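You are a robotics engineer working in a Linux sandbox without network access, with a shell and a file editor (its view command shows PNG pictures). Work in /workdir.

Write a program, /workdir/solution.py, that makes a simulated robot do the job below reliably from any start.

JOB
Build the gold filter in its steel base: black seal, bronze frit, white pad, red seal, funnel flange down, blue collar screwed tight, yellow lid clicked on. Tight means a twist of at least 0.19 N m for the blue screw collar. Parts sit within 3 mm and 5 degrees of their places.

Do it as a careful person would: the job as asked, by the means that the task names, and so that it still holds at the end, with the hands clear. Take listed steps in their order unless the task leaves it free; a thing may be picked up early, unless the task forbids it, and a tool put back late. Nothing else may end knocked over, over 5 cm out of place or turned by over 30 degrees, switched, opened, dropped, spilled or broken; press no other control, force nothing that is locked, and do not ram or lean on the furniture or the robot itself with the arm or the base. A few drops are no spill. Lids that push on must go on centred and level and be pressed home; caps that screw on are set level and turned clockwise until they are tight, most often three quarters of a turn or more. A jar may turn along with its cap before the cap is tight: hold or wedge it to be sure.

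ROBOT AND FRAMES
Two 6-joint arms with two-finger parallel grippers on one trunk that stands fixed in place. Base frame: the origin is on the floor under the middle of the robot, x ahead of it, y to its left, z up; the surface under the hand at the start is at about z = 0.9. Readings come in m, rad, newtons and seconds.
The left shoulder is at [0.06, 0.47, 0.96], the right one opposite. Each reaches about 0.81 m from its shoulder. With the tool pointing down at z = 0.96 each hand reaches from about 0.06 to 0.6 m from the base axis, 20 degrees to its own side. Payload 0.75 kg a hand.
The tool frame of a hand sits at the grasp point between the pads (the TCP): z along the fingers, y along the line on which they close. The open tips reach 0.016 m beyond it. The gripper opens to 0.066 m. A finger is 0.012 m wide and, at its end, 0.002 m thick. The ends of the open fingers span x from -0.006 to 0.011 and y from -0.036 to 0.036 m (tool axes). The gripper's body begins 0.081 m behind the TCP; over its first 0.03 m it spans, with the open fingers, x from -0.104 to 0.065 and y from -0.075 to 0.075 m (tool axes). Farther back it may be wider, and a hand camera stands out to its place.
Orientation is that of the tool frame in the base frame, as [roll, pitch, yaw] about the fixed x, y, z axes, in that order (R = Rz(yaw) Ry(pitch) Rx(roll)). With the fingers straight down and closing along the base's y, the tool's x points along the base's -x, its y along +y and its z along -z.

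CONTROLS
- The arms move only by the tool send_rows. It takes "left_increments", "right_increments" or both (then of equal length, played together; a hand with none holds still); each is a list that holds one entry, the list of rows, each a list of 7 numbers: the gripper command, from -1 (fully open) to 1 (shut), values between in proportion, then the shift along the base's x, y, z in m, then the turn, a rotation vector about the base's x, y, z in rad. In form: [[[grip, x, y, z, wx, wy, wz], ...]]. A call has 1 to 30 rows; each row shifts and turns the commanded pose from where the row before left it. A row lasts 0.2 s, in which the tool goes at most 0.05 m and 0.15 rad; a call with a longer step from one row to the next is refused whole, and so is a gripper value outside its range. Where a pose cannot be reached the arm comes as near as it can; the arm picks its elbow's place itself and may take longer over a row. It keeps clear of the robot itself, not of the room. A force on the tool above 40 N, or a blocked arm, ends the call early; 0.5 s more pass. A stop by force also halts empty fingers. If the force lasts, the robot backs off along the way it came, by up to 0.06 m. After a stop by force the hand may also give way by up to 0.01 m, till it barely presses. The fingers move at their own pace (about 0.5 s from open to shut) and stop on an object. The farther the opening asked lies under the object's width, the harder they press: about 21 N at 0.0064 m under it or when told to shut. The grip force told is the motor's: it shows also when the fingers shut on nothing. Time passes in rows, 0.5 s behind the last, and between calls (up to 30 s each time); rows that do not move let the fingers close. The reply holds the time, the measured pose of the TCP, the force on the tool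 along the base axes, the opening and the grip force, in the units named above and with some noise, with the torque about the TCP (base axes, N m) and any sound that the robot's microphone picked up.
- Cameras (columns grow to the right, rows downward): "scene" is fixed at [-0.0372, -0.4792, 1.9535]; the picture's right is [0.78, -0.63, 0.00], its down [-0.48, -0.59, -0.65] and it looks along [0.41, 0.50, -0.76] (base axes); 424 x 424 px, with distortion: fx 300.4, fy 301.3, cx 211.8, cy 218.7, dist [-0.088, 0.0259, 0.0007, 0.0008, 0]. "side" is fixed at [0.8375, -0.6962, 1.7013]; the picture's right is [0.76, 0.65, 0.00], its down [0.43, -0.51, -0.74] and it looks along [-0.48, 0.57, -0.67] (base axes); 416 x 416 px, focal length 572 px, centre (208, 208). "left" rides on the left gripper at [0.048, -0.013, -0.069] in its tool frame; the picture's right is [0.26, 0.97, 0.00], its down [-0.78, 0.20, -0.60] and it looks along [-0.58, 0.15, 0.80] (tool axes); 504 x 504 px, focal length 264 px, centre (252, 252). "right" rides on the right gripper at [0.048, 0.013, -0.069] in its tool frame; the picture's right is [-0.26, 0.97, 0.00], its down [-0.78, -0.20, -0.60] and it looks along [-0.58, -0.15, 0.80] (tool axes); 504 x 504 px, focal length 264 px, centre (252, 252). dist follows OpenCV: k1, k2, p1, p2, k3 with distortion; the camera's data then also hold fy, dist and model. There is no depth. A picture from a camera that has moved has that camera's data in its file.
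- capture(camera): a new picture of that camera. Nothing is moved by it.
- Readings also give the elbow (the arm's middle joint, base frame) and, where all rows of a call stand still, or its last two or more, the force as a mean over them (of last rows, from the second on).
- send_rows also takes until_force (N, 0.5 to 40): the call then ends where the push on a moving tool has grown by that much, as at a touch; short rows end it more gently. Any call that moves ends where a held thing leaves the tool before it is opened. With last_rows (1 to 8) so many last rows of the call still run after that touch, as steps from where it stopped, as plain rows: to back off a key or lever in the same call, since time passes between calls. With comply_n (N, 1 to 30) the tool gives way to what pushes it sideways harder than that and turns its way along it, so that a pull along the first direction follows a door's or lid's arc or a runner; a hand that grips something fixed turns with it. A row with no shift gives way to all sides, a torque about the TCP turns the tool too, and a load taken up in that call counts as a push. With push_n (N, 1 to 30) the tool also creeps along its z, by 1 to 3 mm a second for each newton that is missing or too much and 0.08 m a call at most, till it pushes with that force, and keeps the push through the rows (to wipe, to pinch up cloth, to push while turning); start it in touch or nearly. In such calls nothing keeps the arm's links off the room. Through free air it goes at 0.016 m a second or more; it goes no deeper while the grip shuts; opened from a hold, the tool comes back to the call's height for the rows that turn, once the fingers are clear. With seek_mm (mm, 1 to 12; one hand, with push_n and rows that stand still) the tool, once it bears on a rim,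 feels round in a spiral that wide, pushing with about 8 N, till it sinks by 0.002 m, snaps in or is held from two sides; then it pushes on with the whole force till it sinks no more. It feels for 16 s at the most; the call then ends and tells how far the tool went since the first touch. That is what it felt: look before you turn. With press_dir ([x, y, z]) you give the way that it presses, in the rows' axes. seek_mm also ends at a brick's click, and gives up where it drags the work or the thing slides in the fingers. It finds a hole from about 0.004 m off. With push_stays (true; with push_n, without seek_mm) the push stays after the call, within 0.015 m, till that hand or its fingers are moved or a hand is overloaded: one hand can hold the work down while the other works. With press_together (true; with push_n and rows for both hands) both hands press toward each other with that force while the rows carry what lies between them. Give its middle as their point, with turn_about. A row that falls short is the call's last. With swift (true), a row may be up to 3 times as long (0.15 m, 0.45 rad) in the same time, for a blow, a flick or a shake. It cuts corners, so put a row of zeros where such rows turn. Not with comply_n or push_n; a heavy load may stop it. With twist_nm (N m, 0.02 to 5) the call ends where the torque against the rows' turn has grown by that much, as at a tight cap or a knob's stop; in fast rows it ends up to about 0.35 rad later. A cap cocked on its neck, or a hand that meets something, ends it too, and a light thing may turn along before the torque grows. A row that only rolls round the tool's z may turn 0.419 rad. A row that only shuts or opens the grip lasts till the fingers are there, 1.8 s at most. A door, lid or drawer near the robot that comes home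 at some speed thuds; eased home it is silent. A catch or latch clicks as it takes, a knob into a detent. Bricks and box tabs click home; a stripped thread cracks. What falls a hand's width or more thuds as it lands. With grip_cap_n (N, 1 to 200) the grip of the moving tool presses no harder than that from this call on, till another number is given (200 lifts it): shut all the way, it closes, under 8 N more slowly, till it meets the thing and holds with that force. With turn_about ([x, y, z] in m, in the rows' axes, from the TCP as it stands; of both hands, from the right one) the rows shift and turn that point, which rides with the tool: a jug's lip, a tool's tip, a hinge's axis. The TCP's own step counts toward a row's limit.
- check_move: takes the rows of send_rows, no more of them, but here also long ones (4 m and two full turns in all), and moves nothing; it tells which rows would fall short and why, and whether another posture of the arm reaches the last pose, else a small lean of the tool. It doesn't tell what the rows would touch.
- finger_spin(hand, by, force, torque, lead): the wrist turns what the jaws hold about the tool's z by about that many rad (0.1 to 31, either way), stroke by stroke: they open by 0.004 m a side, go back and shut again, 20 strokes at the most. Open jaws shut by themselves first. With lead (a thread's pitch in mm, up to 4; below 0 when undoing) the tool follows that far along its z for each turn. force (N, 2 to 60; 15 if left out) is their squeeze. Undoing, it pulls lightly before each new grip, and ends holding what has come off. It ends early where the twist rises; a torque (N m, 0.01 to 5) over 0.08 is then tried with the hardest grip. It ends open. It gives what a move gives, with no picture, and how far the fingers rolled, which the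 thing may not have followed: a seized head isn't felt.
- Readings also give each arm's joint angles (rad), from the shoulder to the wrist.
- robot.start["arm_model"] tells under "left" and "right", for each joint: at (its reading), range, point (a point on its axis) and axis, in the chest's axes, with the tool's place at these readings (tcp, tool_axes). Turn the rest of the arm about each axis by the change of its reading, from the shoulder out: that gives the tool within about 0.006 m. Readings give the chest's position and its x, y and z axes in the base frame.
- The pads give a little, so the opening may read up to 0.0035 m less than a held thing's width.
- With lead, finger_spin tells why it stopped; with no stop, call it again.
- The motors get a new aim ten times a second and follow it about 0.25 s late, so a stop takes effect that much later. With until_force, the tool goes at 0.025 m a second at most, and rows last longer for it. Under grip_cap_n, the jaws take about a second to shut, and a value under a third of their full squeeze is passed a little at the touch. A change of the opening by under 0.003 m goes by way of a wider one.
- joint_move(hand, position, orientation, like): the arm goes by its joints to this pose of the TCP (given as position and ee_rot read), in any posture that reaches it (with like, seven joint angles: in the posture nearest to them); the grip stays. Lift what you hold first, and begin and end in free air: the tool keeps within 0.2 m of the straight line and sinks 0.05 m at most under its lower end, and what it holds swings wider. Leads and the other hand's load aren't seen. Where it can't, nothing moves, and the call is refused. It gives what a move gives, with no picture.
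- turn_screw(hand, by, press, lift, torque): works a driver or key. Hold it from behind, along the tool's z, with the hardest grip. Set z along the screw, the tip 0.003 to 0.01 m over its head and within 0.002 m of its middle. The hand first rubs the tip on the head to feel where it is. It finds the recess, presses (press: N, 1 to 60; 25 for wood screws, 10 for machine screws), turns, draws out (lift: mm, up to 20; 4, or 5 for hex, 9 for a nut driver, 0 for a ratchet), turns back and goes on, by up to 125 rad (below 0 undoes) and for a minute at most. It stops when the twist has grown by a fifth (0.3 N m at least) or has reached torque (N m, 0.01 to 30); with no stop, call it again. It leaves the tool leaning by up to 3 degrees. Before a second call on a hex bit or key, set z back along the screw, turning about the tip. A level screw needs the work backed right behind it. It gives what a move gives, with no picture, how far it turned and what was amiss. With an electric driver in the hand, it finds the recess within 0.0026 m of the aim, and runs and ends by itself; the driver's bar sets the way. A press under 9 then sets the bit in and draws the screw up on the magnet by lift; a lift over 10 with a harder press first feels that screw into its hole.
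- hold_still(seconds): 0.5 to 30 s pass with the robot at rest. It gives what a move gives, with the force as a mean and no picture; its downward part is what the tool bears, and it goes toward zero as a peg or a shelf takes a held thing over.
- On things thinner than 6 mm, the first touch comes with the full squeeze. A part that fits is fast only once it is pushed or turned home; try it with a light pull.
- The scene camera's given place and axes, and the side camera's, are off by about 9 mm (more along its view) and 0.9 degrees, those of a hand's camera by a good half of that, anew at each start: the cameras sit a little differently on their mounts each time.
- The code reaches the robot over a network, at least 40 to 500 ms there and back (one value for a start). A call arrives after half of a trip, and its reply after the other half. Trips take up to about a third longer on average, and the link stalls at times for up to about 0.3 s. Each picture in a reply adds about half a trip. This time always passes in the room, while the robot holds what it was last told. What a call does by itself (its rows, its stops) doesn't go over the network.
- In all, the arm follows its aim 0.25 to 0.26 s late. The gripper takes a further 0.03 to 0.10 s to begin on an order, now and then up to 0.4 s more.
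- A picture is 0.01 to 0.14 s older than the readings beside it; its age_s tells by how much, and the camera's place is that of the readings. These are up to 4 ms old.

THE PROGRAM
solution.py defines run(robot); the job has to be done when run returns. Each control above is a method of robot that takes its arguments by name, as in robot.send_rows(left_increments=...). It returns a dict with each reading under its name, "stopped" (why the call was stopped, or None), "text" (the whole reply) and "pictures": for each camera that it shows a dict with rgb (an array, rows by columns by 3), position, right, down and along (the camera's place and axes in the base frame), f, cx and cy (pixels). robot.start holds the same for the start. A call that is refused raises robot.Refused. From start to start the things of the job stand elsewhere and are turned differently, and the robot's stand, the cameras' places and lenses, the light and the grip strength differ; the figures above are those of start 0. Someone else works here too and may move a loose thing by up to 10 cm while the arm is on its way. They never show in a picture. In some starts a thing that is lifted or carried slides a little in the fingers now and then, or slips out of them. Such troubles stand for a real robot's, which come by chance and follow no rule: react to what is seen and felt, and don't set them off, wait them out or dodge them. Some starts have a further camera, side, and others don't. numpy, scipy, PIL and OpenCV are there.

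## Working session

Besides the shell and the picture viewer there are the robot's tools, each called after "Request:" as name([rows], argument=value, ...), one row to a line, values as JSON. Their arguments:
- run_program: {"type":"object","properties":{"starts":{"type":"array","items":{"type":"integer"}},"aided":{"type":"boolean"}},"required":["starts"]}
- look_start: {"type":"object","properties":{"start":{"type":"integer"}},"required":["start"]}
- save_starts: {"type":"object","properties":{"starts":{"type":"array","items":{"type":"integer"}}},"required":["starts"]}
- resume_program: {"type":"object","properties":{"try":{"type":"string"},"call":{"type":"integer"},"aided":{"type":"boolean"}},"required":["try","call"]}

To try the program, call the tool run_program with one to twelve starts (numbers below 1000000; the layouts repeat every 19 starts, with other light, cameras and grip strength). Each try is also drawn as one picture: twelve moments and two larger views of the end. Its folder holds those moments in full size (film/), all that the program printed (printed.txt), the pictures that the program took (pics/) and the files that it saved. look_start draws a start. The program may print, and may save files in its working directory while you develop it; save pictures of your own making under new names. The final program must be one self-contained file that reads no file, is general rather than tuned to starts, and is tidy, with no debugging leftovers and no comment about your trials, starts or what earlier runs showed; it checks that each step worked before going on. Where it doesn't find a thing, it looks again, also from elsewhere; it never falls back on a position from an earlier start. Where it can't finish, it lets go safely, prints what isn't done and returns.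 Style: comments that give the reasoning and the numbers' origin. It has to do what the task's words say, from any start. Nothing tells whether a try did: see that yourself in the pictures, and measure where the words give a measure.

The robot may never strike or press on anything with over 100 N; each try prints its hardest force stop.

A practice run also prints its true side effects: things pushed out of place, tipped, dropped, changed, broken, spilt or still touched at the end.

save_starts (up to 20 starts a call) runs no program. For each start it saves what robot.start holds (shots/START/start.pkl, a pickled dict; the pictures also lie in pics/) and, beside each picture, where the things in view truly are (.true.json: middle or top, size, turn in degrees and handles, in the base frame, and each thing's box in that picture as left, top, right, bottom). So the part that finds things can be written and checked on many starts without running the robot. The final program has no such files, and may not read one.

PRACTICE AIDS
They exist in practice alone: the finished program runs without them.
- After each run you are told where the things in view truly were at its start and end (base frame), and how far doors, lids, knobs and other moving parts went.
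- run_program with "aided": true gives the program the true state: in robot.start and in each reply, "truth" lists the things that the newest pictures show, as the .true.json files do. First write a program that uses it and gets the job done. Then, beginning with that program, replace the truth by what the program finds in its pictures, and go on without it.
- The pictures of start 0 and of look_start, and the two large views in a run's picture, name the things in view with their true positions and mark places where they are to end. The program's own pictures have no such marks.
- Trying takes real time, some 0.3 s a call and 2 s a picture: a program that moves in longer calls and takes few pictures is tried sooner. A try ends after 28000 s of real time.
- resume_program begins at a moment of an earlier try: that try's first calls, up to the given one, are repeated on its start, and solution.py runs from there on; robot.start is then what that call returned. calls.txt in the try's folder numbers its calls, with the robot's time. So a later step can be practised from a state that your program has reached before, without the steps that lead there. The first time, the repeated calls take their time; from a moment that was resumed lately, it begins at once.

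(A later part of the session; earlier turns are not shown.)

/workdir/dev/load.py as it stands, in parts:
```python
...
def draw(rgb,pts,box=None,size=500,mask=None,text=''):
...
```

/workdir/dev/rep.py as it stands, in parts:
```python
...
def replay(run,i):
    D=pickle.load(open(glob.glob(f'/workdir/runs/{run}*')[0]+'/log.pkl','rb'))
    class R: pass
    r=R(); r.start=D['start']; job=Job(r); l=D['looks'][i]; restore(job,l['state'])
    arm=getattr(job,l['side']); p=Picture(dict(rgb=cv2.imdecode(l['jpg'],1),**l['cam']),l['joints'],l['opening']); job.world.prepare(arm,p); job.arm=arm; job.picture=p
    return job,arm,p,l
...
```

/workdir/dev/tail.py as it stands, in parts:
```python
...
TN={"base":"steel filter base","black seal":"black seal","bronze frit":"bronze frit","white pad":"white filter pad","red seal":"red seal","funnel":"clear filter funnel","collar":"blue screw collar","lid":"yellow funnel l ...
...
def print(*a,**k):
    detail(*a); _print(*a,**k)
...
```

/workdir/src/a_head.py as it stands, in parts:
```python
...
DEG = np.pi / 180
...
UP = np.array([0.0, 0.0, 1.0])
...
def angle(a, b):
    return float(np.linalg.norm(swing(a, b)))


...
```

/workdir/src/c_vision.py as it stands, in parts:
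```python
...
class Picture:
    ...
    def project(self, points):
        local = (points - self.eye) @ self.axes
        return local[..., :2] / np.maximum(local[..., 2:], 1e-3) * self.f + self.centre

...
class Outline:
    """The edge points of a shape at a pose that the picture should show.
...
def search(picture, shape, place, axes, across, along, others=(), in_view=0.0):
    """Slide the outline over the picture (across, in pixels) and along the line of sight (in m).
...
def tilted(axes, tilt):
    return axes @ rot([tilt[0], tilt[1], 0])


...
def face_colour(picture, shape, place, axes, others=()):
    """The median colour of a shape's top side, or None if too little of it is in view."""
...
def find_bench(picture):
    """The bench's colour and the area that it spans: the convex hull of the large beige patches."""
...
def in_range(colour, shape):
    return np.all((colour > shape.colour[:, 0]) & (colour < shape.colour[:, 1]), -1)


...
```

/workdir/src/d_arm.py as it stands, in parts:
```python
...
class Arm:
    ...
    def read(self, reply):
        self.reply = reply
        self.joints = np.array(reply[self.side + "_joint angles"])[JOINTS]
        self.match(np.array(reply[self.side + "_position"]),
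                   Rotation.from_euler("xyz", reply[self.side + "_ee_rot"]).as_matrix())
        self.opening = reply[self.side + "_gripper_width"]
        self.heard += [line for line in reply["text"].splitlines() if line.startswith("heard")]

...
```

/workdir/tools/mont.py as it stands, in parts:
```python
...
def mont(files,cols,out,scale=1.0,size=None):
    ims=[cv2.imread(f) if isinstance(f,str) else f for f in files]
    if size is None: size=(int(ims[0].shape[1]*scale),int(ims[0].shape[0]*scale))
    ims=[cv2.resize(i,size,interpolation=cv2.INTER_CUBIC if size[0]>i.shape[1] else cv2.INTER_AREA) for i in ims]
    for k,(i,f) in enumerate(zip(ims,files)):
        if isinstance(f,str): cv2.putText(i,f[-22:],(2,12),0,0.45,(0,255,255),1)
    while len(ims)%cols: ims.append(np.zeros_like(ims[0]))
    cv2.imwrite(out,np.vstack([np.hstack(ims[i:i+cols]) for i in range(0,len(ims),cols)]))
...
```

```bash
cd /workdir && cat build.py dev/tail.py dev/all.py dev/z3.py dev/lost.py dev/rep.py dev/load.py; ls dev tools runs | head -120
```

```text
import sys,glob
s=''.join(open(f).read() for f in sorted(glob.glob('/workdir/src/[a-y]_*.py')))
if len(sys.argv)>1: s+=open('/workdir/dev/tail.py').read()+open(sys.argv[1]).read()
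open('/workdir/solution.py','w').write(s.rstrip('\n')+'\n'); compile(s,'solution.py','exec')

# ================================================================ development harness
import pickle as _pk, os as _os, sys as _sys, time as _time, traceback as _tb
np.set_printoptions(precision=3, suppress=True, linewidth=200)
TN={"base":"steel filter base","black seal":"black seal","bronze frit":"bronze frit","white pad":"white filter pad","red seal":"red seal","funnel":"clear filter funnel","collar":"blue screw collar","lid":"yellow funnel lid"}
_DETAIL=[]
def detail(*a): _DETAIL.append(' '.join(map(str,a)))
_print=print
def print(*a,**k):
    detail(*a); _print(*a,**k)
class Proxy:
    def __init__(s, robot, first=0):
        s.robot, s.start, s.n, s.log, s.truth, s.clock = robot, robot.start, first, [], {}, 0; s.Refused = robot.Refused
    def __getattr__(s, name):
        def f(**k):
            r = getattr(s.robot, name)(**k); s.n += 1
            if r.get('truth'): s.truth = {t['name']: t for t in r['truth']}
            if name != 'capture':
                s.clock = r.get('clock')
                s.log.append((s.n, name, k, {a: b for a, b in r.items() if a not in ('pictures', 'truth')}))
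                L = r['text'].split('\n'); i = max(j for j, l in enumerate(L) if l.startswith('chest axes'))
                side = 'left' if 'left_increments' in k else 'right'
                detail('   [%d]' % s.n, name, side[0], len(k.get(side + '_increments', [[]])[0]), {a: b for a, b in k.items() if 'incr' not in a and a not in ('press_dir', 'turn_about')} or '', 'p', r[side + '_position'], 'F', r[side + '_wrist_force'], 'Mz', r[side + '_moment'][2], 'w', r[side + '_gripper_width'], *L[i + 1:])
            return r
        return f
def snapshot(job):
    w = job.world
    return dict(P=w.P.copy(), working=job.arm and job.arm.side,
        arms={a.side: {k: (list(v) if isinstance(v, list) else v) for k, v in vars(a).items() if k not in ('robot',)} | {'reply': None} for a in job.arms},
        things={n: {k: (v.copy() if isinstance(v, np.ndarray) else v) for k, v in vars(t).items() if k not in ('shape',)} | dict(holder=None if t.holder is None else getattr(t.holder, 'side', 'base')) for n, t in w.things.items()},
        extra={k: v for k, v in vars(job).items() if (isinstance(v, (int, float, str, bool, dict, set)) or k in ('source', 'post')) and k != 'things'})
def restore(job, s):
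    job.world.P = s['P'].copy(); A = {a.side: a for a in job.arms}; A['base'] = job.base; A[None] = None
    job.arm = A[s['working']]; vars(job).update(s['extra'])
    for k, v in s['arms'].items(): vars(A[k]).update(v)
    for n, t in s['things'].items(): vars(job.things[n]).update(t, holder=A[t['holder']])
def true_place(truth, name):
    t = truth.get(TN[name])
    if not t: return None
    c = np.array(t['centre'], float)
    if name == 'base': y = np.radians(t['yaw']); c[:2] -= 0.011 * np.array([-np.sin(y), np.cos(y)])
    return c
def harness(robot, cls, resume=None):
    px = Proxy(robot)
    if resume:
        ck = _pk.load(open('/workdir/runs/' + resume[0] + '/marks.pkl', 'rb')); start0 = ck['start']; m = ck[resume[1]]
        px.start = start0; job = cls(px); restore(job, m['state']); px.n = m['n']; job.kw = m['kw']
    else: start0 = robot.start; job = cls(px)
    marks = {'start': start0}; looks = []
    def mark(name, **kw):
        while name in marks: name += '+'
        marks[name] = dict(n=px.n, state=snapshot(job), kw=kw); detail('MARK', repr(name), 'call', px.n, 't', px.clock, kw)
    job.mark = mark
    W = job.world; prep, meas = W.prepare, W.measure
    def prepare(arm, p):
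        looks.append(dict(n=px.n, side=arm.side, jpg=cv2.imencode('.png', p.raw['rgb'])[1], cam={k: p.raw[k] for k in ('f', 'cx', 'cy')}, joints=p.joints, opening=p.opening, state=snapshot(job), fits=[], truth=px.truth))
        prep(arm, p)
    def measure(arm, p, thing, **k):
        f = meas(arm, p, thing, **k)
        if f.in_view > 0:
            L = Outline(p, W.laden(thing), f.place, f.axes, W.others(thing))
            looks[-1]['fits'].append(dict(name=thing.name, pixels=L.pixels, groups=L.groups, support=f.support, in_view=f.in_view, surprise=f.surprise, corr=f.correction, place=f.place, axes=f.axes, eye=p.eye, cam=p.axes))
        extra = ''
        if thing.holder is not None and job.base.known:
            o, t = job.over_base(thing); extra = 'over %s %.1f' % ((o * 1000).round(1), t / DEG)
        t = px.truth.get(TN[thing.name]); b = true_place(px.truth, 'base')
        if t and thing.holder is not None and b is not None: extra += ' TRUE %s tilt %s' % (((true_place(px.truth, thing.name) - b + UP * (0.03 - thing.shape.height / 2)) * 1000).round(0), t['tilt'])
        elif t: extra += ' TRUE %s yaw %s tilt %s' % (t['centre'], t['yaw'], t['tilt'])
        detail('  [%d] L%d %s %-11s view %.2f sup %.2f surp %.1f' % (px.n, len(looks) - 1, arm.side[0], thing.name, f.in_view, f.support, f.surprise), (f.correction[:3] * 1000).round(1), (f.correction[3:] / DEG).round(1), extra)
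        return f
    W.prepare, W.measure = prepare, measure
    init = Picture.__init__
    def pinit(s, data, *a): init(s, data, *a); s.raw = data
    Picture.__init__ = pinit
    def wrap(name, before=None, after=None):
        fn = getattr(job, name)
        def g(*a, **k):
            if before: before(*a)
            r = fn(*a, **k)
            if after: after(r, *a)
            return r
        setattr(job, name, g)
    wrap('install', lambda t: mark(t.name))
    wrap('carry', lambda t, *a: mark('carry ' + t.name), lambda r, t, *a: mark('above ' + t.name, heading=r))
    for n in ('disc', 'funnel', 'collar', 'lid'): wrap('secure_' + n, lambda t: mark('secure ' + t.name))
    wrap('recover', lambda t: mark('recover ' + t.name))
    wrap('stroke', None, lambda r, last, tw: detail('STROKE', round(job.turned / DEG), tw))
    def well(r, t):
        looks[-1]['well'] = t.name; tt = px.truth.get(TN[t.name]); b = true_place(px.truth, 'base')
        lean = r and round(angle(r.axes[:, 2], job.base.axes[:, 2]) / DEG, 1)
        (detail if r is not None and lean < 3 and not (tt and tt['tilt'] > 2) else print)('WELL', t.name, 'L%d' % (len(looks) - 1), lean, r and round(r.support, 2), tt and b is not None and ('TRUE', ((true_place(px.truth, t.name) - b + UP * (0.03 - t.shape.height / 2)) * 1000).round(0), tt['tilt']))
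    wrap('lie_of', None, well)
    was = {}
    def slid(r, t):
        d = (t.place - was['p']) * 1000; a = angle(t.axes[:, 2], was['a']) / DEG
        if (np.linalg.norm(d) > 2.5 or a > 6) and was['sd'] < 0.9: print('SLID', t.name, 'call', px.n, d.round(1), round(a))
    wrap('check_hold', lambda t: was.update(p=t.place.copy(), a=t.axes[:, 2].copy(), sd=np.sqrt(job.world.P[t.index[0], t.index[0]]) * 1000), slid)
    wrap('plan', None, lambda r, t, *a: detail('PLAN', t.name, r[0].side, 'tilt', round(r[1] / DEG), 'heading', round(r[2] / DEG)))
    wrap('let_go', lambda t, *a: detail('LET GO', t.name, (job.over_base(t)[0] * 1000).round(1), round(job.over_base(t)[1] / DEG, 1)))
    def finish():
        Picture.__init__ = init
        _pk.dump(marks, open('marks.pkl', 'wb')); _pk.dump(dict(looks=looks, calls=px.log, start=start0), open('log.pkl', 'wb'))
        open('detail.txt', 'w').write('\n'.join(_DETAIL) + '\n')
    return job, px, finish
def guarded(robot, body, resume=None):
    job, px, finish = harness(robot, Job, resume); t = _time.process_time()
    try: body(job, px)
    except Exception: print(_tb.format_exc()[-700:])
    finally: print('cpu %.0f' % (_time.process_time() - t)); finish()
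def rest(job, first):
    names = list(SEATS)
    for n in names[names.index(first):]: job.install(job.things[n])
    job.finish()
_run = run
def run(robot):
    def body(job, px):
        cls = globals()['Job']; globals()['Job'] = lambda r: job
        try: _run(px)
        finally: globals()['Job'] = cls
    guarded(robot, body)
DROP = list(SEATS)
def run(robot):
    def body(job, px):
        rng = np.random.default_rng(int(robot.start['pictures']['left']['rgb'].sum()))
        job.survey(); carry = job.carry; done = set()
        def carry2(t, hs):
            if t.name in DROP and t.name not in done:
                done.add(t.name); arm = job.arm; f = rng.uniform(0, 0.75)
                job.rise(); p, ax = arm.pose(); goal = p + f * (job.base.place - t.pose()[0]) * (1, 1, 0)
                arm.go(job.raised(goal, ax, 0), ax); at = t.pose()[0]
                g = grip_for(arm.opening + 0.006)
                px.send_rows(**{arm.side + '_increments': [[[g, 0, 0, 0, 0, 0, 0]] * 3]})
                r = px.send_rows(**{arm.side + '_increments': [[[1, 0, 0, 0, 0, 0, 0]]]})
                r = px.capture(camera='scene'); tt = px.truth.get(TN[t.name])
                print('DROP', t.name, at.round(2), '->', tt and (tt['centre'], tt['tilt']))
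            return carry(t, hs)
        job.carry = carry2
        for n in SEATS:
            try: job.install(job.things[n])
            except Trouble as e:
                print('TROUBLE', e); job.finish()
        job.finish()
    guarded(robot, body)
exec(open('/workdir/dev/rep.py').read())
ANY=[(0,0)]+[tuple(t*DEG*np.array([np.cos(a),np.sin(a)])) for t,n in ((12,6),(25,10),(40,12)) for a in np.arange(n)*2*np.pi/n]
for run,name in (('035_start40','white pad'),('035_start40','red seal'),('035_start42','white pad'),('035_start43','red seal'),('035_start44','bronze frit'),('035_start44','collar'),('035_start41','black seal'),('035_start39','red seal')):
    D=pickle.load(open(f'/workdir/runs/{run}/log.pkl','rb')); M=pickle.load(open(f'/workdir/runs/{run}/marks.pkl','rb'))
    n0=M['recover '+name]['n']
    I=[i for i,l in enumerate(D['looks']) if l['n']>n0 and not l['state']['things'][name]['known']][:4]
    for i in I:
        job,arm,p,l=replay(run,i); th=job.things[name]; t=time.time()
        C=candidates(p,th.shape,th.level[0],ANY); tt=l['truth'].get(TN[name])
        print(run,name,i,'%.1fs'%(time.time()-t),[(c[0].round(3).tolist(),round(angle(c[1][:,2],UP)/DEG)) for c in C[:3]],tt and (tt['centre'],tt['tilt']))
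exec(open('/workdir/dev/load.py').read())
exec(open('/workdir/dev/tail.py').read())
def replay(run,i):
    D=pickle.load(open(glob.glob(f'/workdir/runs/{run}*')[0]+'/log.pkl','rb'))
    class R: pass
    r=R(); r.start=D['start']; job=Job(r); l=D['looks'][i]; restore(job,l['state'])
    arm=getattr(job,l['side']); p=Picture(dict(rgb=cv2.imdecode(l['jpg'],1),**l['cam']),l['joints'],l['opening']); job.world.prepare(arm,p); job.arm=arm; job.picture=p
    return job,arm,p,l
def showfit(job,p,l,th,f,size=600,box=None):
    L=Outline(p,th.shape,f.place,f.axes,job.world.others(th))
    off,found=p.nearest_edges(L.pixels,L.normals,1.5,L.signs,th.shape.tint)
    ok=found&(abs(off)<0.9)
    return draw(cv2.imdecode(l['jpg'],1),[L.pixels[~ok],L.pixels[ok]],size=size,box=box,text=f'{th.name} {f.support:.2f} {f.in_view:.2f}')
import sys,glob,pickle,json,time
sys.path[:0]=['/workdir/dev','/workdir/tools']
for _f in sorted(glob.glob('/workdir/src/[a-y]_*.py')): exec(compile(open(_f).read(),_f,'exec'))
from mont import mont
np.set_printoptions(precision=4,suppress=True,linewidth=200)
def rpy(a): return Rotation.from_euler('xyz',a).as_matrix()
def draw(rgb,pts,box=None,size=500,mask=None,text=''):
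    pts=[p for p in pts if len(p)]
    if box is None:
        allp=np.vstack(pts); lo=allp.min(0)-10; hi=allp.max(0)+10; w=max(hi-lo); c=(lo+hi)/2
    else: c=np.array(box[:2]); w=box[2]
    k=size/w; M=np.array([[k,0,size/2-k*c[0]],[0,k,size/2-k*c[1]]])
    im=np.ascontiguousarray(rgb[:,:,::-1]).astype(np.uint8)
    if mask is not None: im[mask==0,1]=im[mask==0,1]//2+40
    im=cv2.warpAffine(im,M,(size,size),flags=cv2.INTER_CUBIC)
    C=[(0,0,255),(0,255,0),(255,0,255),(255,255,0),(0,255,255),(255,0,0),(0,128,255),(255,255,255)]
    for j,p in enumerate(pts):
        for u in p: cv2.circle(im,tuple((np.round((u*k+M[:,2])*8)).astype(int).tolist()),8,C[j%len(C)],-1,cv2.LINE_AA,3)
    cv2.putText(im,text,(3,14),0,.45,(0,0,0),3); cv2.putText(im,text,(3,14),0,.45,(0,255,255),1)
    return im
TN={"base":"steel filter base","black seal":"black seal","bronze frit":"bronze frit","white pad":"white filter pad","red seal":"red seal","funnel":"clear filter funnel","collar":"blue screw collar","lid":"yellow funnel lid"}
def layout(s):
    T={}
    for f in glob.glob(f'/workdir/shots/{s%19}/pics/*.true.json'):
        for t in json.load(open(f))['things']: T[t['name']]=t
    o={}
    for k,n in TN.items():
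        if n not in T: continue
        t=T[n]; c=np.array(t['centre']); c[2]=t['foot_top_z'][0]
        if k=='base': y=np.radians(t['yaw']); c[:2]-=0.011*np.array([-np.sin(y),np.cos(y)])
        o[k]=c
    return o
dev:
__pycache__
all.py
bias.py
bias2.py
bias3.py
catch.py
catch2.py
fing.py
geo.py
helpers.py
hs.py
lib0.py
load.py
lost.py
mem.py
met.py
mz.py
plans.py
post.py
post2.py
rep.py
slide.py
tail.py
well.py
x1.py
x2.py
x3.py
x4.py
x5.py
x6.py
x7.py
x8.py
x9.py
y1.py
y2.py
y3.py
y4.py
z1.py
z2.py
z3.py

runs:
002_start0
003_start0
004_start3
004_start8
005_start3
006_start8
007_start6
008_start19
008_start20
008_start21
008_start22
008_start23
008_start24
008_start25
008_start26
008_start27
008_start28
009_start1
010_start1
011_start1
012_start1
013_start1
014_start1
015_start1
016_start1
017_start1
018_start1
019_start1
020_start0
020_start4
020_start7
020_start9
021_start0
022_start0
023_start0
024_start9
025_start0
026_start0
026_start10
026_start2
026_start4
026_start5
026_start7
027_start10
027_start13
027_start17
027_start4
028_start10
028_start13
028_start17
029_start10
029_start13
029_start16
030_start11
030_start12
030_start14
030_start15
030_start18
030_start29
030_start35
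030_start36
030_start46
031_start12
031_start15
031_start29
031_start30
031_start31
031_start33
031_start46
032_start11
032_start12
032_start29
032_start31
032_start33
033_start29
033_start31
033_start33
```

```bash
cd /workdir && cat tools/show.py; ls runs/035*; for d in runs/035_start*; do echo $d; tail -30 $d/printed.txt | cut -c1-200; done | head -200
```

```text
"show.py run looks... : overlays of the fits"
exec(open('/workdir/dev/load.py').read())
import argparse
ap=argparse.ArgumentParser(); ap.add_argument('run'); ap.add_argument('looks',nargs='+'); ap.add_argument('-s',type=int,default=480); ap.add_argument('-c',type=int,default=3); ap.add_argument('-f',action='store_true'); ap.add_argument('-n',action='store_true'); ap.add_argument('-o')
a=ap.parse_args(); L=pickle.load(open(glob.glob(f'/workdir/runs/{a.run}*')[0]+'/log.pkl','rb'))['looks']; ims=[]
for w in a.looks:
    for i in (range(int(w.split(':')[0]),min(len(L),int(w.split(':')[1]))) if ':' in w else [int(w)]):
        l=L[i]; F=[f for f in l['fits'] if not a.o or a.o in f['name']]; pts=[f['pixels'] for f in F]; box=None
        if a.f or not pts: box=(252,252,504)
        elif a.n: p=np.vstack(pts); lo=p.min(0)-10; hi=p.max(0)+10; box=(*(lo+hi)/2,max(hi-lo))
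        ims.append(draw(cv2.imdecode(l['jpg'],1),[] if a.n else pts,box=box,size=a.s,text=f'L{i} '+' '.join(f"{f['name'][:5]} {f['support']:.2f}" for f in F)))
mont(ims,min(a.c,len(ims)),'/workdir/view/a.png')
runs/035_start39:
calls.txt
detail.txt
film
film.png
log.pkl
marks.pkl
pics
printed.txt
solution.py

runs/035_start40:
calls.txt
detail.txt
film
film.png
log.pkl
marks.pkl
pics
printed.txt
solution.py

runs/035_start41:
calls.txt
detail.txt
film
film.png
log.pkl
marks.pkl
pics
printed.txt
solution.py

runs/035_start42:
calls.txt
detail.txt
film
film.png
log.pkl
marks.pkl
pics
printed.txt
solution.py

runs/035_start43:
calls.txt
detail.txt
film
film.png
log.pkl
marks.pkl
pics
printed.txt
solution.py

runs/035_start44:
calls.txt
detail.txt
film
film.png
log.pkl
marks.pkl
pics
printed.txt
solution.py
runs/035_start39
WELL white pad L54 2.3 0.98 ('TRUE', array([-0., -0., 51.]), 180)
DROP red seal [0.35 0.14 1.  ] -> ([0.318, 0.121, 0.904], 172)
red seal: it slipped out of the fingers; trying again
WELL red seal L60 None None ('TRUE', array([ 4., 84.,  2.]), 172)
WELL red seal L61 None None ('TRUE', array([ 4., 84.,  2.]), 172)
red seal: it is not in the well; trying again
red seal: it is not where it was; trying again
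red seal: it is not where it was; trying again
red seal: it is not where it was; trying again
WELL red seal L81 0.8 0.96 ('TRUE', array([-0., -1., 53.]), 180)
DROP funnel [ 0.35 -0.25  0.99] -> ([0.277, -0.21, 0.921], 93)
funnel: it slipped out of the fingers; trying again
funnel: it is not on the base; trying again
TROUBLE not found: funnel
collar: the hand is up against something; trying again
DROP collar [ 0.38 -0.06  1.  ] -> ([0.45, -0.074, 0.91], 0)
collar: it slipped out of the fingers; trying again
collar: it is not on the base; trying again
collar: the right arm does not reach [-0.001 -0.001  0.118]; trying again
collar: the hand is up against something; trying again
collar: the right arm does not reach [-0.001 -0.001  0.118]; trying again
collar: the right arm does not reach [-0.001 -0.001  0.118]; trying again
collar: the right arm does not reach [-0.001 -0.001  0.118]; trying again
TROUBLE the collar could not be put in place
DROP lid [ 0.31 -0.01  1.  ] -> ([0.29, -0.058, 0.906], 0)
lid: it slipped out of the fingers; trying again
lid: it is not on the base; trying again
lid: the base is not where it was; trying again
TROUBLE the right arm cannot get above [ 0.252 -0.113  1.261]
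cpu 63
runs/035_start40
TROUBLE the white pad could not be put in place
DROP red seal [ 0.39 -0.01  1.  ] -> ([0.389, 0.003, 0.91], 152)
red seal: it slipped out of the fingers; trying again
WELL red seal L79 None None ('TRUE', array([ 12., 110.,   8.]), 152)
WELL red seal L80 None None ('TRUE', array([ 12., 110.,   8.]), 152)
red seal: it is not in the well; trying again
TROUBLE not found: red seal
funnel: it is not where it was; trying again
DROP funnel [ 0.36 -0.22  1.  ] -> ([0.38, -0.301, 0.921], 93)
funnel: it slipped out of the fingers; trying again
funnel: it is not on the base; trying again
TROUBLE not found: funnel
DROP collar [ 0.32 -0.27  0.99] -> ([0.312, -0.265, 0.91], 0)
collar: it slipped out of the fingers; trying again
collar: the right arm does not reach [ 0.331 -0.153  1.173]; trying again
collar: the right arm does not reach [ 0.33  -0.154  1.173]; trying again
collar: the right arm does not reach [ 0.33  -0.154  1.174]; trying again
collar: the right arm does not reach [ 0.33  -0.154  1.174]; trying again
collar: the right arm does not reach [ 0.329 -0.154  1.174]; trying again
collar: the right arm does not reach [ 0.329 -0.154  1.174]; trying again
collar: the right arm does not reach [ 0.329 -0.154  1.175]; trying again
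TROUBLE the collar could not be put in place
DROP lid [ 0.47 -0.23  1.07] -> ([0.475, -0.227, 0.906], 0)
lid: it slipped out of the fingers; trying again
lid: it is not on the base; trying again
SLID lid call 460 [-0.3 -0.1  6.7] 2
lid: the base is not where it was; trying again
lid: it slipped out of the fingers; trying again
TROUBLE not found: lid
cpu 55
runs/035_start41
white pad: the hand is up against something; trying again
white pad: the hand is up against something; trying again
white pad: it slipped out of the fingers; trying again
DROP red seal [0.4  0.09 1.  ] -> ([0.392, 0.088, 0.906], 0)
red seal: it slipped out of the fingers; trying again
WELL red seal L62 None None ('TRUE', array([ 40., 112.,   4.]), 0)
WELL red seal L63 None None ('TRUE', array([ 40., 112.,   4.]), 0)
red seal: it is not in the well; trying again
red seal: the hand is up against something; trying again
red seal: the hand is up against something; trying again
DROP funnel [ 0.39 -0.04  1.  ] -> ([0.442, 0.004, 0.921], 93)
funnel: it slipped out of the fingers; trying again
funnel: it is not on the base; trying again
TROUBLE not found: funnel
DROP collar [ 0.37 -0.19  1.  ] -> ([0.377, -0.187, 0.91], 0)
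collar: it slipped out of the fingers; trying again
collar: it is not on the base; trying again
collar: the base is not where it was; trying again
collar: the right arm does not reach [-0.001 -0.001  0.118]; trying again
collar: the base is not where it was; trying again
collar: the base is not where it was; trying again
collar: the base is not where it was; trying again
collar: the right arm does not reach [ 0.35  -0.024  1.034]; trying again
TROUBLE the collar could not be put in place
DROP lid [ 0.42 -0.1   1.  ] -> ([0.422, -0.1, 0.906], 0)
lid: it slipped out of the fingers; trying again
lid: it is not on the base; trying again
lid: it is not on the base; trying again
TROUBLE not found: lid
cpu 69
runs/035_start42
red seal: it is not in the well; trying again
WELL red seal L82 3.1 0.66 ('TRUE', array([ 0.,  0., 50.]), 0)
DROP funnel [ 0.52 -0.12  1.  ] -> ([0.574, -0.216, 0.921], 93)
funnel: it slipped out of the fingers; trying again
funnel: it is not on the base; trying again
TROUBLE not found: funnel
collar: the hand is up against something; trying again
DROP collar [ 0.45 -0.2   1.  ] -> ([0.442, -0.201, 0.91], 0)
collar: it slipped out of the fingers; trying again
collar: it is not on the base; trying again
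collar: the base is not where it was; trying again
SLID collar call 392 [-0.   0.1  3.3] 3
collar: the base is not where it was; trying again
collar: the base is not where it was; trying again
collar: the base is not where it was; trying again
collar: the base is not where it was; trying again
TROUBLE the collar could not be put in place
DROP lid [0.41 0.04 1.  ] -> ([0.403, 0.04, 0.906], 0)
lid: it slipped out of the fingers; trying again
lid: it is not on the base; trying again
SLID lid call 524 [1.7 0.1 1.9] 1
lid: the base is not where it was; trying again
lid: the base is not where it was; trying again
lid: the base is not where it was; trying again
lid: the base is not where it was; trying again
SLID lid call 590 [1.6 0.1 2.1] 1
lid: the base is not where it was; trying again
lid: it slipped out of the fingers; trying again
TROUBLE the lid could not be put in place
cpu 89
runs/035_start43
bronze frit: it slipped out of the fingers; trying again
WELL bronze frit L29 None None ('TRUE', array([ 82., 114.,  -0.]), 0)
WELL bronze frit L30 None None ('TRUE', array([ 82., 114.,  -0.]), 0)
bronze frit: it is not in the well; trying again
SLID bronze frit call 134 [ 3.3  0.9 -3.8] 5
SLID bronze frit call 138 [-3.8 -0.9  3.1] 9
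WELL bronze frit L44 18.4 0.92 ('TRUE', array([ 1.,  1., 47.]), 0)
DROP white pad [ 0.33 -0.12  1.01] -> ([0.368, -0.13, 0.901], 0)
white pad: it slipped out of the fingers; trying again
WELL white pad L51 None None ('TRUE', array([56., 68., -0.]), 0)
WELL white pad L52 None None ('TRUE', array([56., 68., -0.]), 0)
white pad: it is not in the well; trying again
DROP red seal [0.43 0.04 1.01] -> ([0.428, 0.039, 0.914], 24)
red seal: it slipped out of the fingers; trying again
WELL red seal L69 None None ('TRUE', array([116., 237.,  12.]), 24)
WELL red seal L70 None None ('TRUE', array([116., 237.,  12.]), 24)
red seal: it is not in the well; trying again
TROUBLE not found: red seal
DROP funnel [ 0.33 -0.27  0.99] -> ([0.326, -0.274, 0.93], 0)
funnel: it slipped out of the fingers; trying again
funnel: it does not stand in the well; trying again
funnel: it is not where it was; trying again
funnel: it is not where it was; trying again
DROP collar [ 0.39 -0.18  1.05] -> ([0.409, -0.184, 0.91], 0)
collar: it slipped out of the fingers; trying again
TROUBLE the right arm cannot get above [ 0.323 -0.191  1.229]
DROP lid [ 0.44 -0.25  1.07] -> ([0.436, -0.254, 0.906], 0)
lid: it slipped out of the fingers; trying again
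TROUBLE the right arm cannot get above [ 0.321 -0.191  1.233]
cpu 33
runs/035_start44
bronze frit: it is not where it was; trying again
bronze frit: it is not where it was; trying again
bronze frit: it is not where it was; trying again
TROUBLE the bronze frit could not be put in place
DROP white pad [0.46 0.19 1.  ] -> ([0.429, 0.145, 0.901], 0)
white pad: it slipped out of the fingers; trying again
DROP red seal [0.46 0.1  1.01] -> ([0.454, 0.099, 0.901], 0)
red seal: it slipped out of the fingers; trying again
WELL red seal L60 None None ('TRUE', array([41., 77., -1.]), 0)
WELL red seal L61 None None ('TRUE', array([41., 77., -1.]), 0)
red seal: it is not in the well; trying again
WELL red seal L72 11.7 0.5 ('TRUE', array([-0.,  0., 46.]), 0)
WELL red seal L74 7.3 0.7 ('TRUE', array([-0.,  0., 46.]), 0)
DROP funnel [ 0.43 -0.06  1.  ] -> ([0.529, -0.057, 0.921], 93)
funnel: it slipped out of the fingers; trying again
funnel: it is not on the base; trying again
TROUBLE not found: funnel
collar: the hand is up against something; trying again
DROP collar [ 0.45 -0.03  1.  ] -> ([0.448, -0.021, 0.926], 42)
collar: it slipped out of the fingers; trying again
collar: it is not on the base; trying again
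TROUBLE not found: collar
lid: it is not where it was; trying again
lid: the hand is up against something; trying again
DROP lid [ 0.42 -0.12  0.99] -> ([0.415, -0.12, 0.906], 0)
lid: it slipped out of the fingers; trying again
lid: it is not on the base; trying again
lid: the base is not where it was; trying again
TROUBLE the right arm cannot get above [ 0.284 -0.134  1.261]
cpu 50
```

```bash
cd /workdir && grep -n -B12 -A25 "slipped out" runs/031_start29/detail.txt | cut -c1-260 | head -70
```

```text
104-   [64] send_rows l 5  p [0.4358, 0.0498, 0.9294] F [1.3, -0.5, -0.9] Mz -0.02 w 0.0659
105-   [65] send_rows l 5  p [0.435, 0.0489, 0.9302] F [4.1, -5.3, -0.7] Mz -0.03 w 0.0659
106-   [66] send_rows l 5  p [0.4343, 0.0523, 0.9277] F [3.5, -4.5, -0.6] Mz -0.02 w 0.0659
107-   [67] send_rows l 5  p [0.4339, 0.0514, 0.9285] F [-0.2, -0.9, -1.5] Mz 0.01 w 0.0659
108-  [68] L19 l bronze frit view 1.00 sup 1.00 surp 0.4 [ 0.1  0.1 -0. ] [-0.  0.]  TRUE [0.436, 0.053, 0.917] yaw -97.0 tilt 0
109-   [69] send_rows l 1 {'grip_cap_n': 8} p [0.4346, 0.0501, 0.9311] F [1.5, -2.9, -0.1] Mz -0.02 w 0.0361
110-   [70] send_rows l 5  p [0.4353, 0.0501, 0.9534] F [0.2, -0.2, -3.3] Mz -0.02 w 0.0367
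111-  [71] L20 l bronze frit view 0.90 sup 0.16 surp 2.3 [ 0.7  2.2 -0.3] [-0.5 -1. ] over [106.6 140.2  37.1] 0.3 TRUE [109. 139.  15.] tilt 0
112-  [71] L20 l bronze frit view 0.99 sup 0.35 surp 4.0 [ -0.7   5.7 -10.9] [-3.4 -7.9] over [106.6 140.2  37.1] 0.3 TRUE [109. 139.  15.] tilt 0
113-bronze frit: it is not seen in the fingers; trying again
114-MARK 'recover bronze frit' call 71 t 120.8 {}
115-   [72] send_rows l 5  p [0.4357, 0.0498, 0.9554] F [-0.7, 0.1, 0.4] Mz 0.0 w 0.0145 stopped in row 1 (left hand): the held thing left the tool; the commanded pose is now the measured one
116:bronze frit: it slipped out of the fingers; trying again
117-MARK 'recover bronze frit+' call 72 t 122.2 {}
118-   [73] send_rows l 1  p [0.4357, 0.0497, 0.9554] F [-1.5, 0.8, 0.2] Mz 0.01 w 0.0659
119-   [74] send_rows l 4  p [0.4382, 0.047, 1.0139] F [0.5, -2.2, -1.7] Mz 0.02 w 0.0659
120-   [75] send_rows l 9  p [0.3268, 0.0476, 1.1217] F [-3.5, 6.1, -3.0] Mz -0.02 w 0.0659
121-  [76] L21 l collar      view 0.00 sup 0.00 surp 0.0 [0. 0. 0.] [0. 0.]  TRUE [0.312, -0.305, 0.91] yaw 135.0 tilt 0
122-  [76] L21 l red seal    view 1.00 sup 1.00 surp 0.3 [-0.2  1.6 -0.3] [0.1 0. ]  TRUE [0.446, 0.124, 0.916] yaw -97.0 tilt 0
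123-  [76] L21 l bronze frit view 1.00 sup 1.00 surp 0.3 [-1.   0.7  2.1] [-0.1  0. ]  TRUE [0.439, 0.056, 0.917] yaw -93.0 tilt 0
124-  [76] L21 l lid         view 0.49 sup 1.00 surp 1.9 [11.1  3.6 -1.8] [-0.2 -0.2]  TRUE [0.41, -0.193, 0.906] yaw -63.0 tilt 0
125-  [76] L21 l base        view 0.77 sup 0.87 surp 1.4 [ 5.4 -0.3 -1.6] [-0.  -0.5]  TRUE [0.341, -0.081, 0.93] yaw -80.0 tilt 0
126-  [76] L21 l white pad   view 1.00 sup 1.00 surp 0.4 [-0.3  0.1  0.2] [ 0. -0.]  TRUE [0.374, 0.134, 0.916] yaw -97.0 tilt 0
127-  [76] L21 l funnel      view 0.00 sup 0.00 surp 0.0 [0. 0. 0.] [0. 0.]  TRUE [0.281, -0.21, 0.93] yaw -19.0 tilt 0
128-PLAN bronze frit left tilt 24 heading -62
129-   [77] send_rows l 12  p [0.4432, 0.056, 0.9776] F [-0.1, -0.2, 2.3] Mz -0.03 w 0.0659
130-  [78] L22 l bronze frit view 1.00 sup 0.95 surp 1.4 [-5.6 -2.6  6.2] [-0.4 -0.1]  TRUE [0.439, 0.056, 0.917] yaw -93.0 tilt 0
131-   [79] send_rows l 3  p [0.4371, 0.0545, 0.9481] F [2.7, -3.8, 0.9] Mz -0.03 w 0.0659
132-  [80] L23 l bronze frit view 1.00 sup 1.00 surp 0.5 [-0.2 -0.4  0.6] [ 0.1 -0.1]  TRUE [0.439, 0.056, 0.917] yaw -93.0 tilt 0
133-   [81] send_rows l 5  p [0.4373, 0.0529, 0.9475] F [2.4, -2.3, -0.2] Mz -0.05 w 0.0659
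134-   [82] send_rows l 3  p [0.4369, 0.0537, 0.9293] F [-0.1, 0.0, 1.4] Mz 0.0 w 0.0659
135-  [83] L24 l bronze frit view 1.00 sup 1.00 surp 0.5 [-0.   0.1  0.3] [0.1 0. ]  TRUE [0.439, 0.056, 0.917] yaw -93.0 tilt 0
136-   [84] send_rows l 5  p [0.4373, 0.0537, 0.9297] F [0.8, 0.4, -0.5] Mz 0.0 w 0.0659
137-   [85] send_rows l 5  p [0.4371, 0.0531, 0.9309] F [0.5, -0.2, -0.9] Mz 0.01 w 0.0659
138-   [86] send_rows l 5  p [0.4375, 0.0527, 0.9325] F [1.2, -0.8, -0.7] Mz -0.01 w 0.0659
139-  [87] L25 l bronze frit view 1.00 sup 1.00 surp 0.5 [-0.1 -0.  -0.2] [ 0. -0.]  TRUE [0.439, 0.056, 0.917] yaw -93.0 tilt 0
140-   [88] send_rows l 2 {'push_n': 2} p [0.4387, 0.0515, 0.9336] F [3.9, -4.1, 0.9] Mz -0.05 w 0.0659
141-   [89] send_rows l 1 {'grip_cap_n': 8} p [0.4383, 0.0519, 0.9327] F [1.9, -2.2, 0.4] Mz -0.01 w 0.0361
```

```bash
cd /workdir && cat > dev/lost2.py <<'EOF'
exec(open('/workdir/dev/rep.py').read())
ANY=[(0,0)]+[tuple(t*DEG*np.array([np.cos(a),np.sin(a)])) for t,n in ((12,6),(25,10),(40,12)) for a in np.arange(n)*2*np.pi/n]
ims=[]
for run,name in (('035_start42','white pad'),('035_start43','red seal'),('035_start44','collar'),('035_start41','black seal'),('035_start40','red seal')):
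    D=pickle.load(open(f'/workdir/runs/{run}/log.pkl','rb')); M=pickle.load(open(f'/workdir/runs/{run}/marks.pkl','rb'))
    n0=M['recover '+name]['n']
    I=[i for i,l in enumerate(D['looks']) if l['n']>n0 and not l['state']['things'][name]['known']][:3]
    for i in I:
        job,arm,p,l=replay(run,i); th=job.things[name]; tt=l['truth'].get(TN[name])
        if not tt: continue
        c=np.array(tt['centre']); sh=th.shape; d=np.linalg.norm(c-p.eye)
        s0,pl=search(p,sh,c-UP*sh.height/2,np.eye(3),19,0.1*d,in_view=0.5)
        mid=pl+UP*sh.height/2
        R=[(search(p,sh,mid-ax[:,2]*sh.height/2,ax,4,0.05*d,in_view=0.7),ax) for ax in [tilted(np.eye(3),t) for t in ANY]]
        (s1,pl),ax=max(R,key=lambda r:r[0][0])
        b,area=find_bench(p); col=face_colour(p,sh,pl,ax); u=np.clip(p.project(pl),0,503).astype(int)
        print(run,name,i,'flat %.2f tilt %.2f'%(s0,s1),round(angle(ax[:,2],UP)/DEG),tt['tilt'],col is not None and ((col-b).round(2),in_range(col-b,sh)),area[u[1],u[0]])
        ims.append(draw(cv2.imdecode(l['jpg'],1),[Outline(p,sh,pl,ax).pixels],box=(*p.project(c),130),size=300,text=f'{run[-2:]} {i}'))
mont(ims,5,'/workdir/view/a.png')
EOF
python dev/lost2.py
```

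```text
035_start43 red seal 71 flat -1.00 tilt -1.00 0 24 False 0
035_start43 red seal 72 flat -1.00 tilt -1.00 0 24 False 0
035_start43 red seal 73 flat -1.00 tilt -1.00 0 24 False 1
035_start44 collar 108 flat 0.36 tilt 0.72 40 42 (array([-0.66, -0.25, -1.01], dtype=float32), np.True_) 1
035_start44 collar 109 flat 0.46 tilt 0.66 40 42 (array([-0.68, -0.32, -1.12], dtype=float32), np.True_) 1
035_start44 collar 110 flat 0.38 tilt 0.74 40 42 (array([-0.59, -0.25, -1.02], dtype=float32), np.True_) 1
035_start41 black seal 11 flat 0.29 tilt 0.33 25 90 (array([-0.18, -0.05, -0.18], dtype=float32), np.False_) 1
035_start41 black seal 12 flat -1.00 tilt -1.00 0 90 (array([-0.4 , -0.02, -0.08], dtype=float32), np.False_) 1
035_start41 black seal 13 flat 0.27 tilt 0.33 25 90 (array([-0.35, -0.03, -0.13], dtype=float32), np.False_) 1
035_start40 red seal 81 flat 0.87 tilt 1.00 25 152 (array([-0.54,  0.89,  0.44], dtype=float32), np.True_) 1
035_start40 red seal 82 flat -1.00 tilt -1.00 0 152 False 1
035_start40 red seal 83 flat 0.81 tilt 1.00 25 152 (array([-0.53,  0.92,  0.45], dtype=float32), np.True_) 1
```

```bash
cd /workdir && grep -n "L7[0-9]\|L8[0-3]" runs/035_start43/detail.txt | grep -i "red seal" | cut -c1-200; python tools/show.py 035_start43 71:80 -f -s 400 -c 3
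```

```text
390:WELL red seal L70 None None ('TRUE', array([116., 237.,  12.]), 24)
430:  [260] L77 r red seal    view 1.00 sup 0.47 surp 1.1 [-3.7 -2.1  7.8] [ 0.2 -0. ]  TRUE [0.428, 0.039, 0.914] yaw -88.0 tilt 24
437:  [263] L78 l red seal    view 1.00 sup 0.49 surp 0.8 [-2.9 -0.5  5.4] [ 0.1 -0.1]  TRUE [0.428, 0.039, 0.914] yaw -88.0 tilt 24
443:  [265] L79 l red seal    view 1.00 sup 0.57 surp 0.6 [ 1.  -0.5 -0.8] [ 0.1 -0.2]  TRUE [0.428, 0.039, 0.914] yaw -88.0 tilt 24
```

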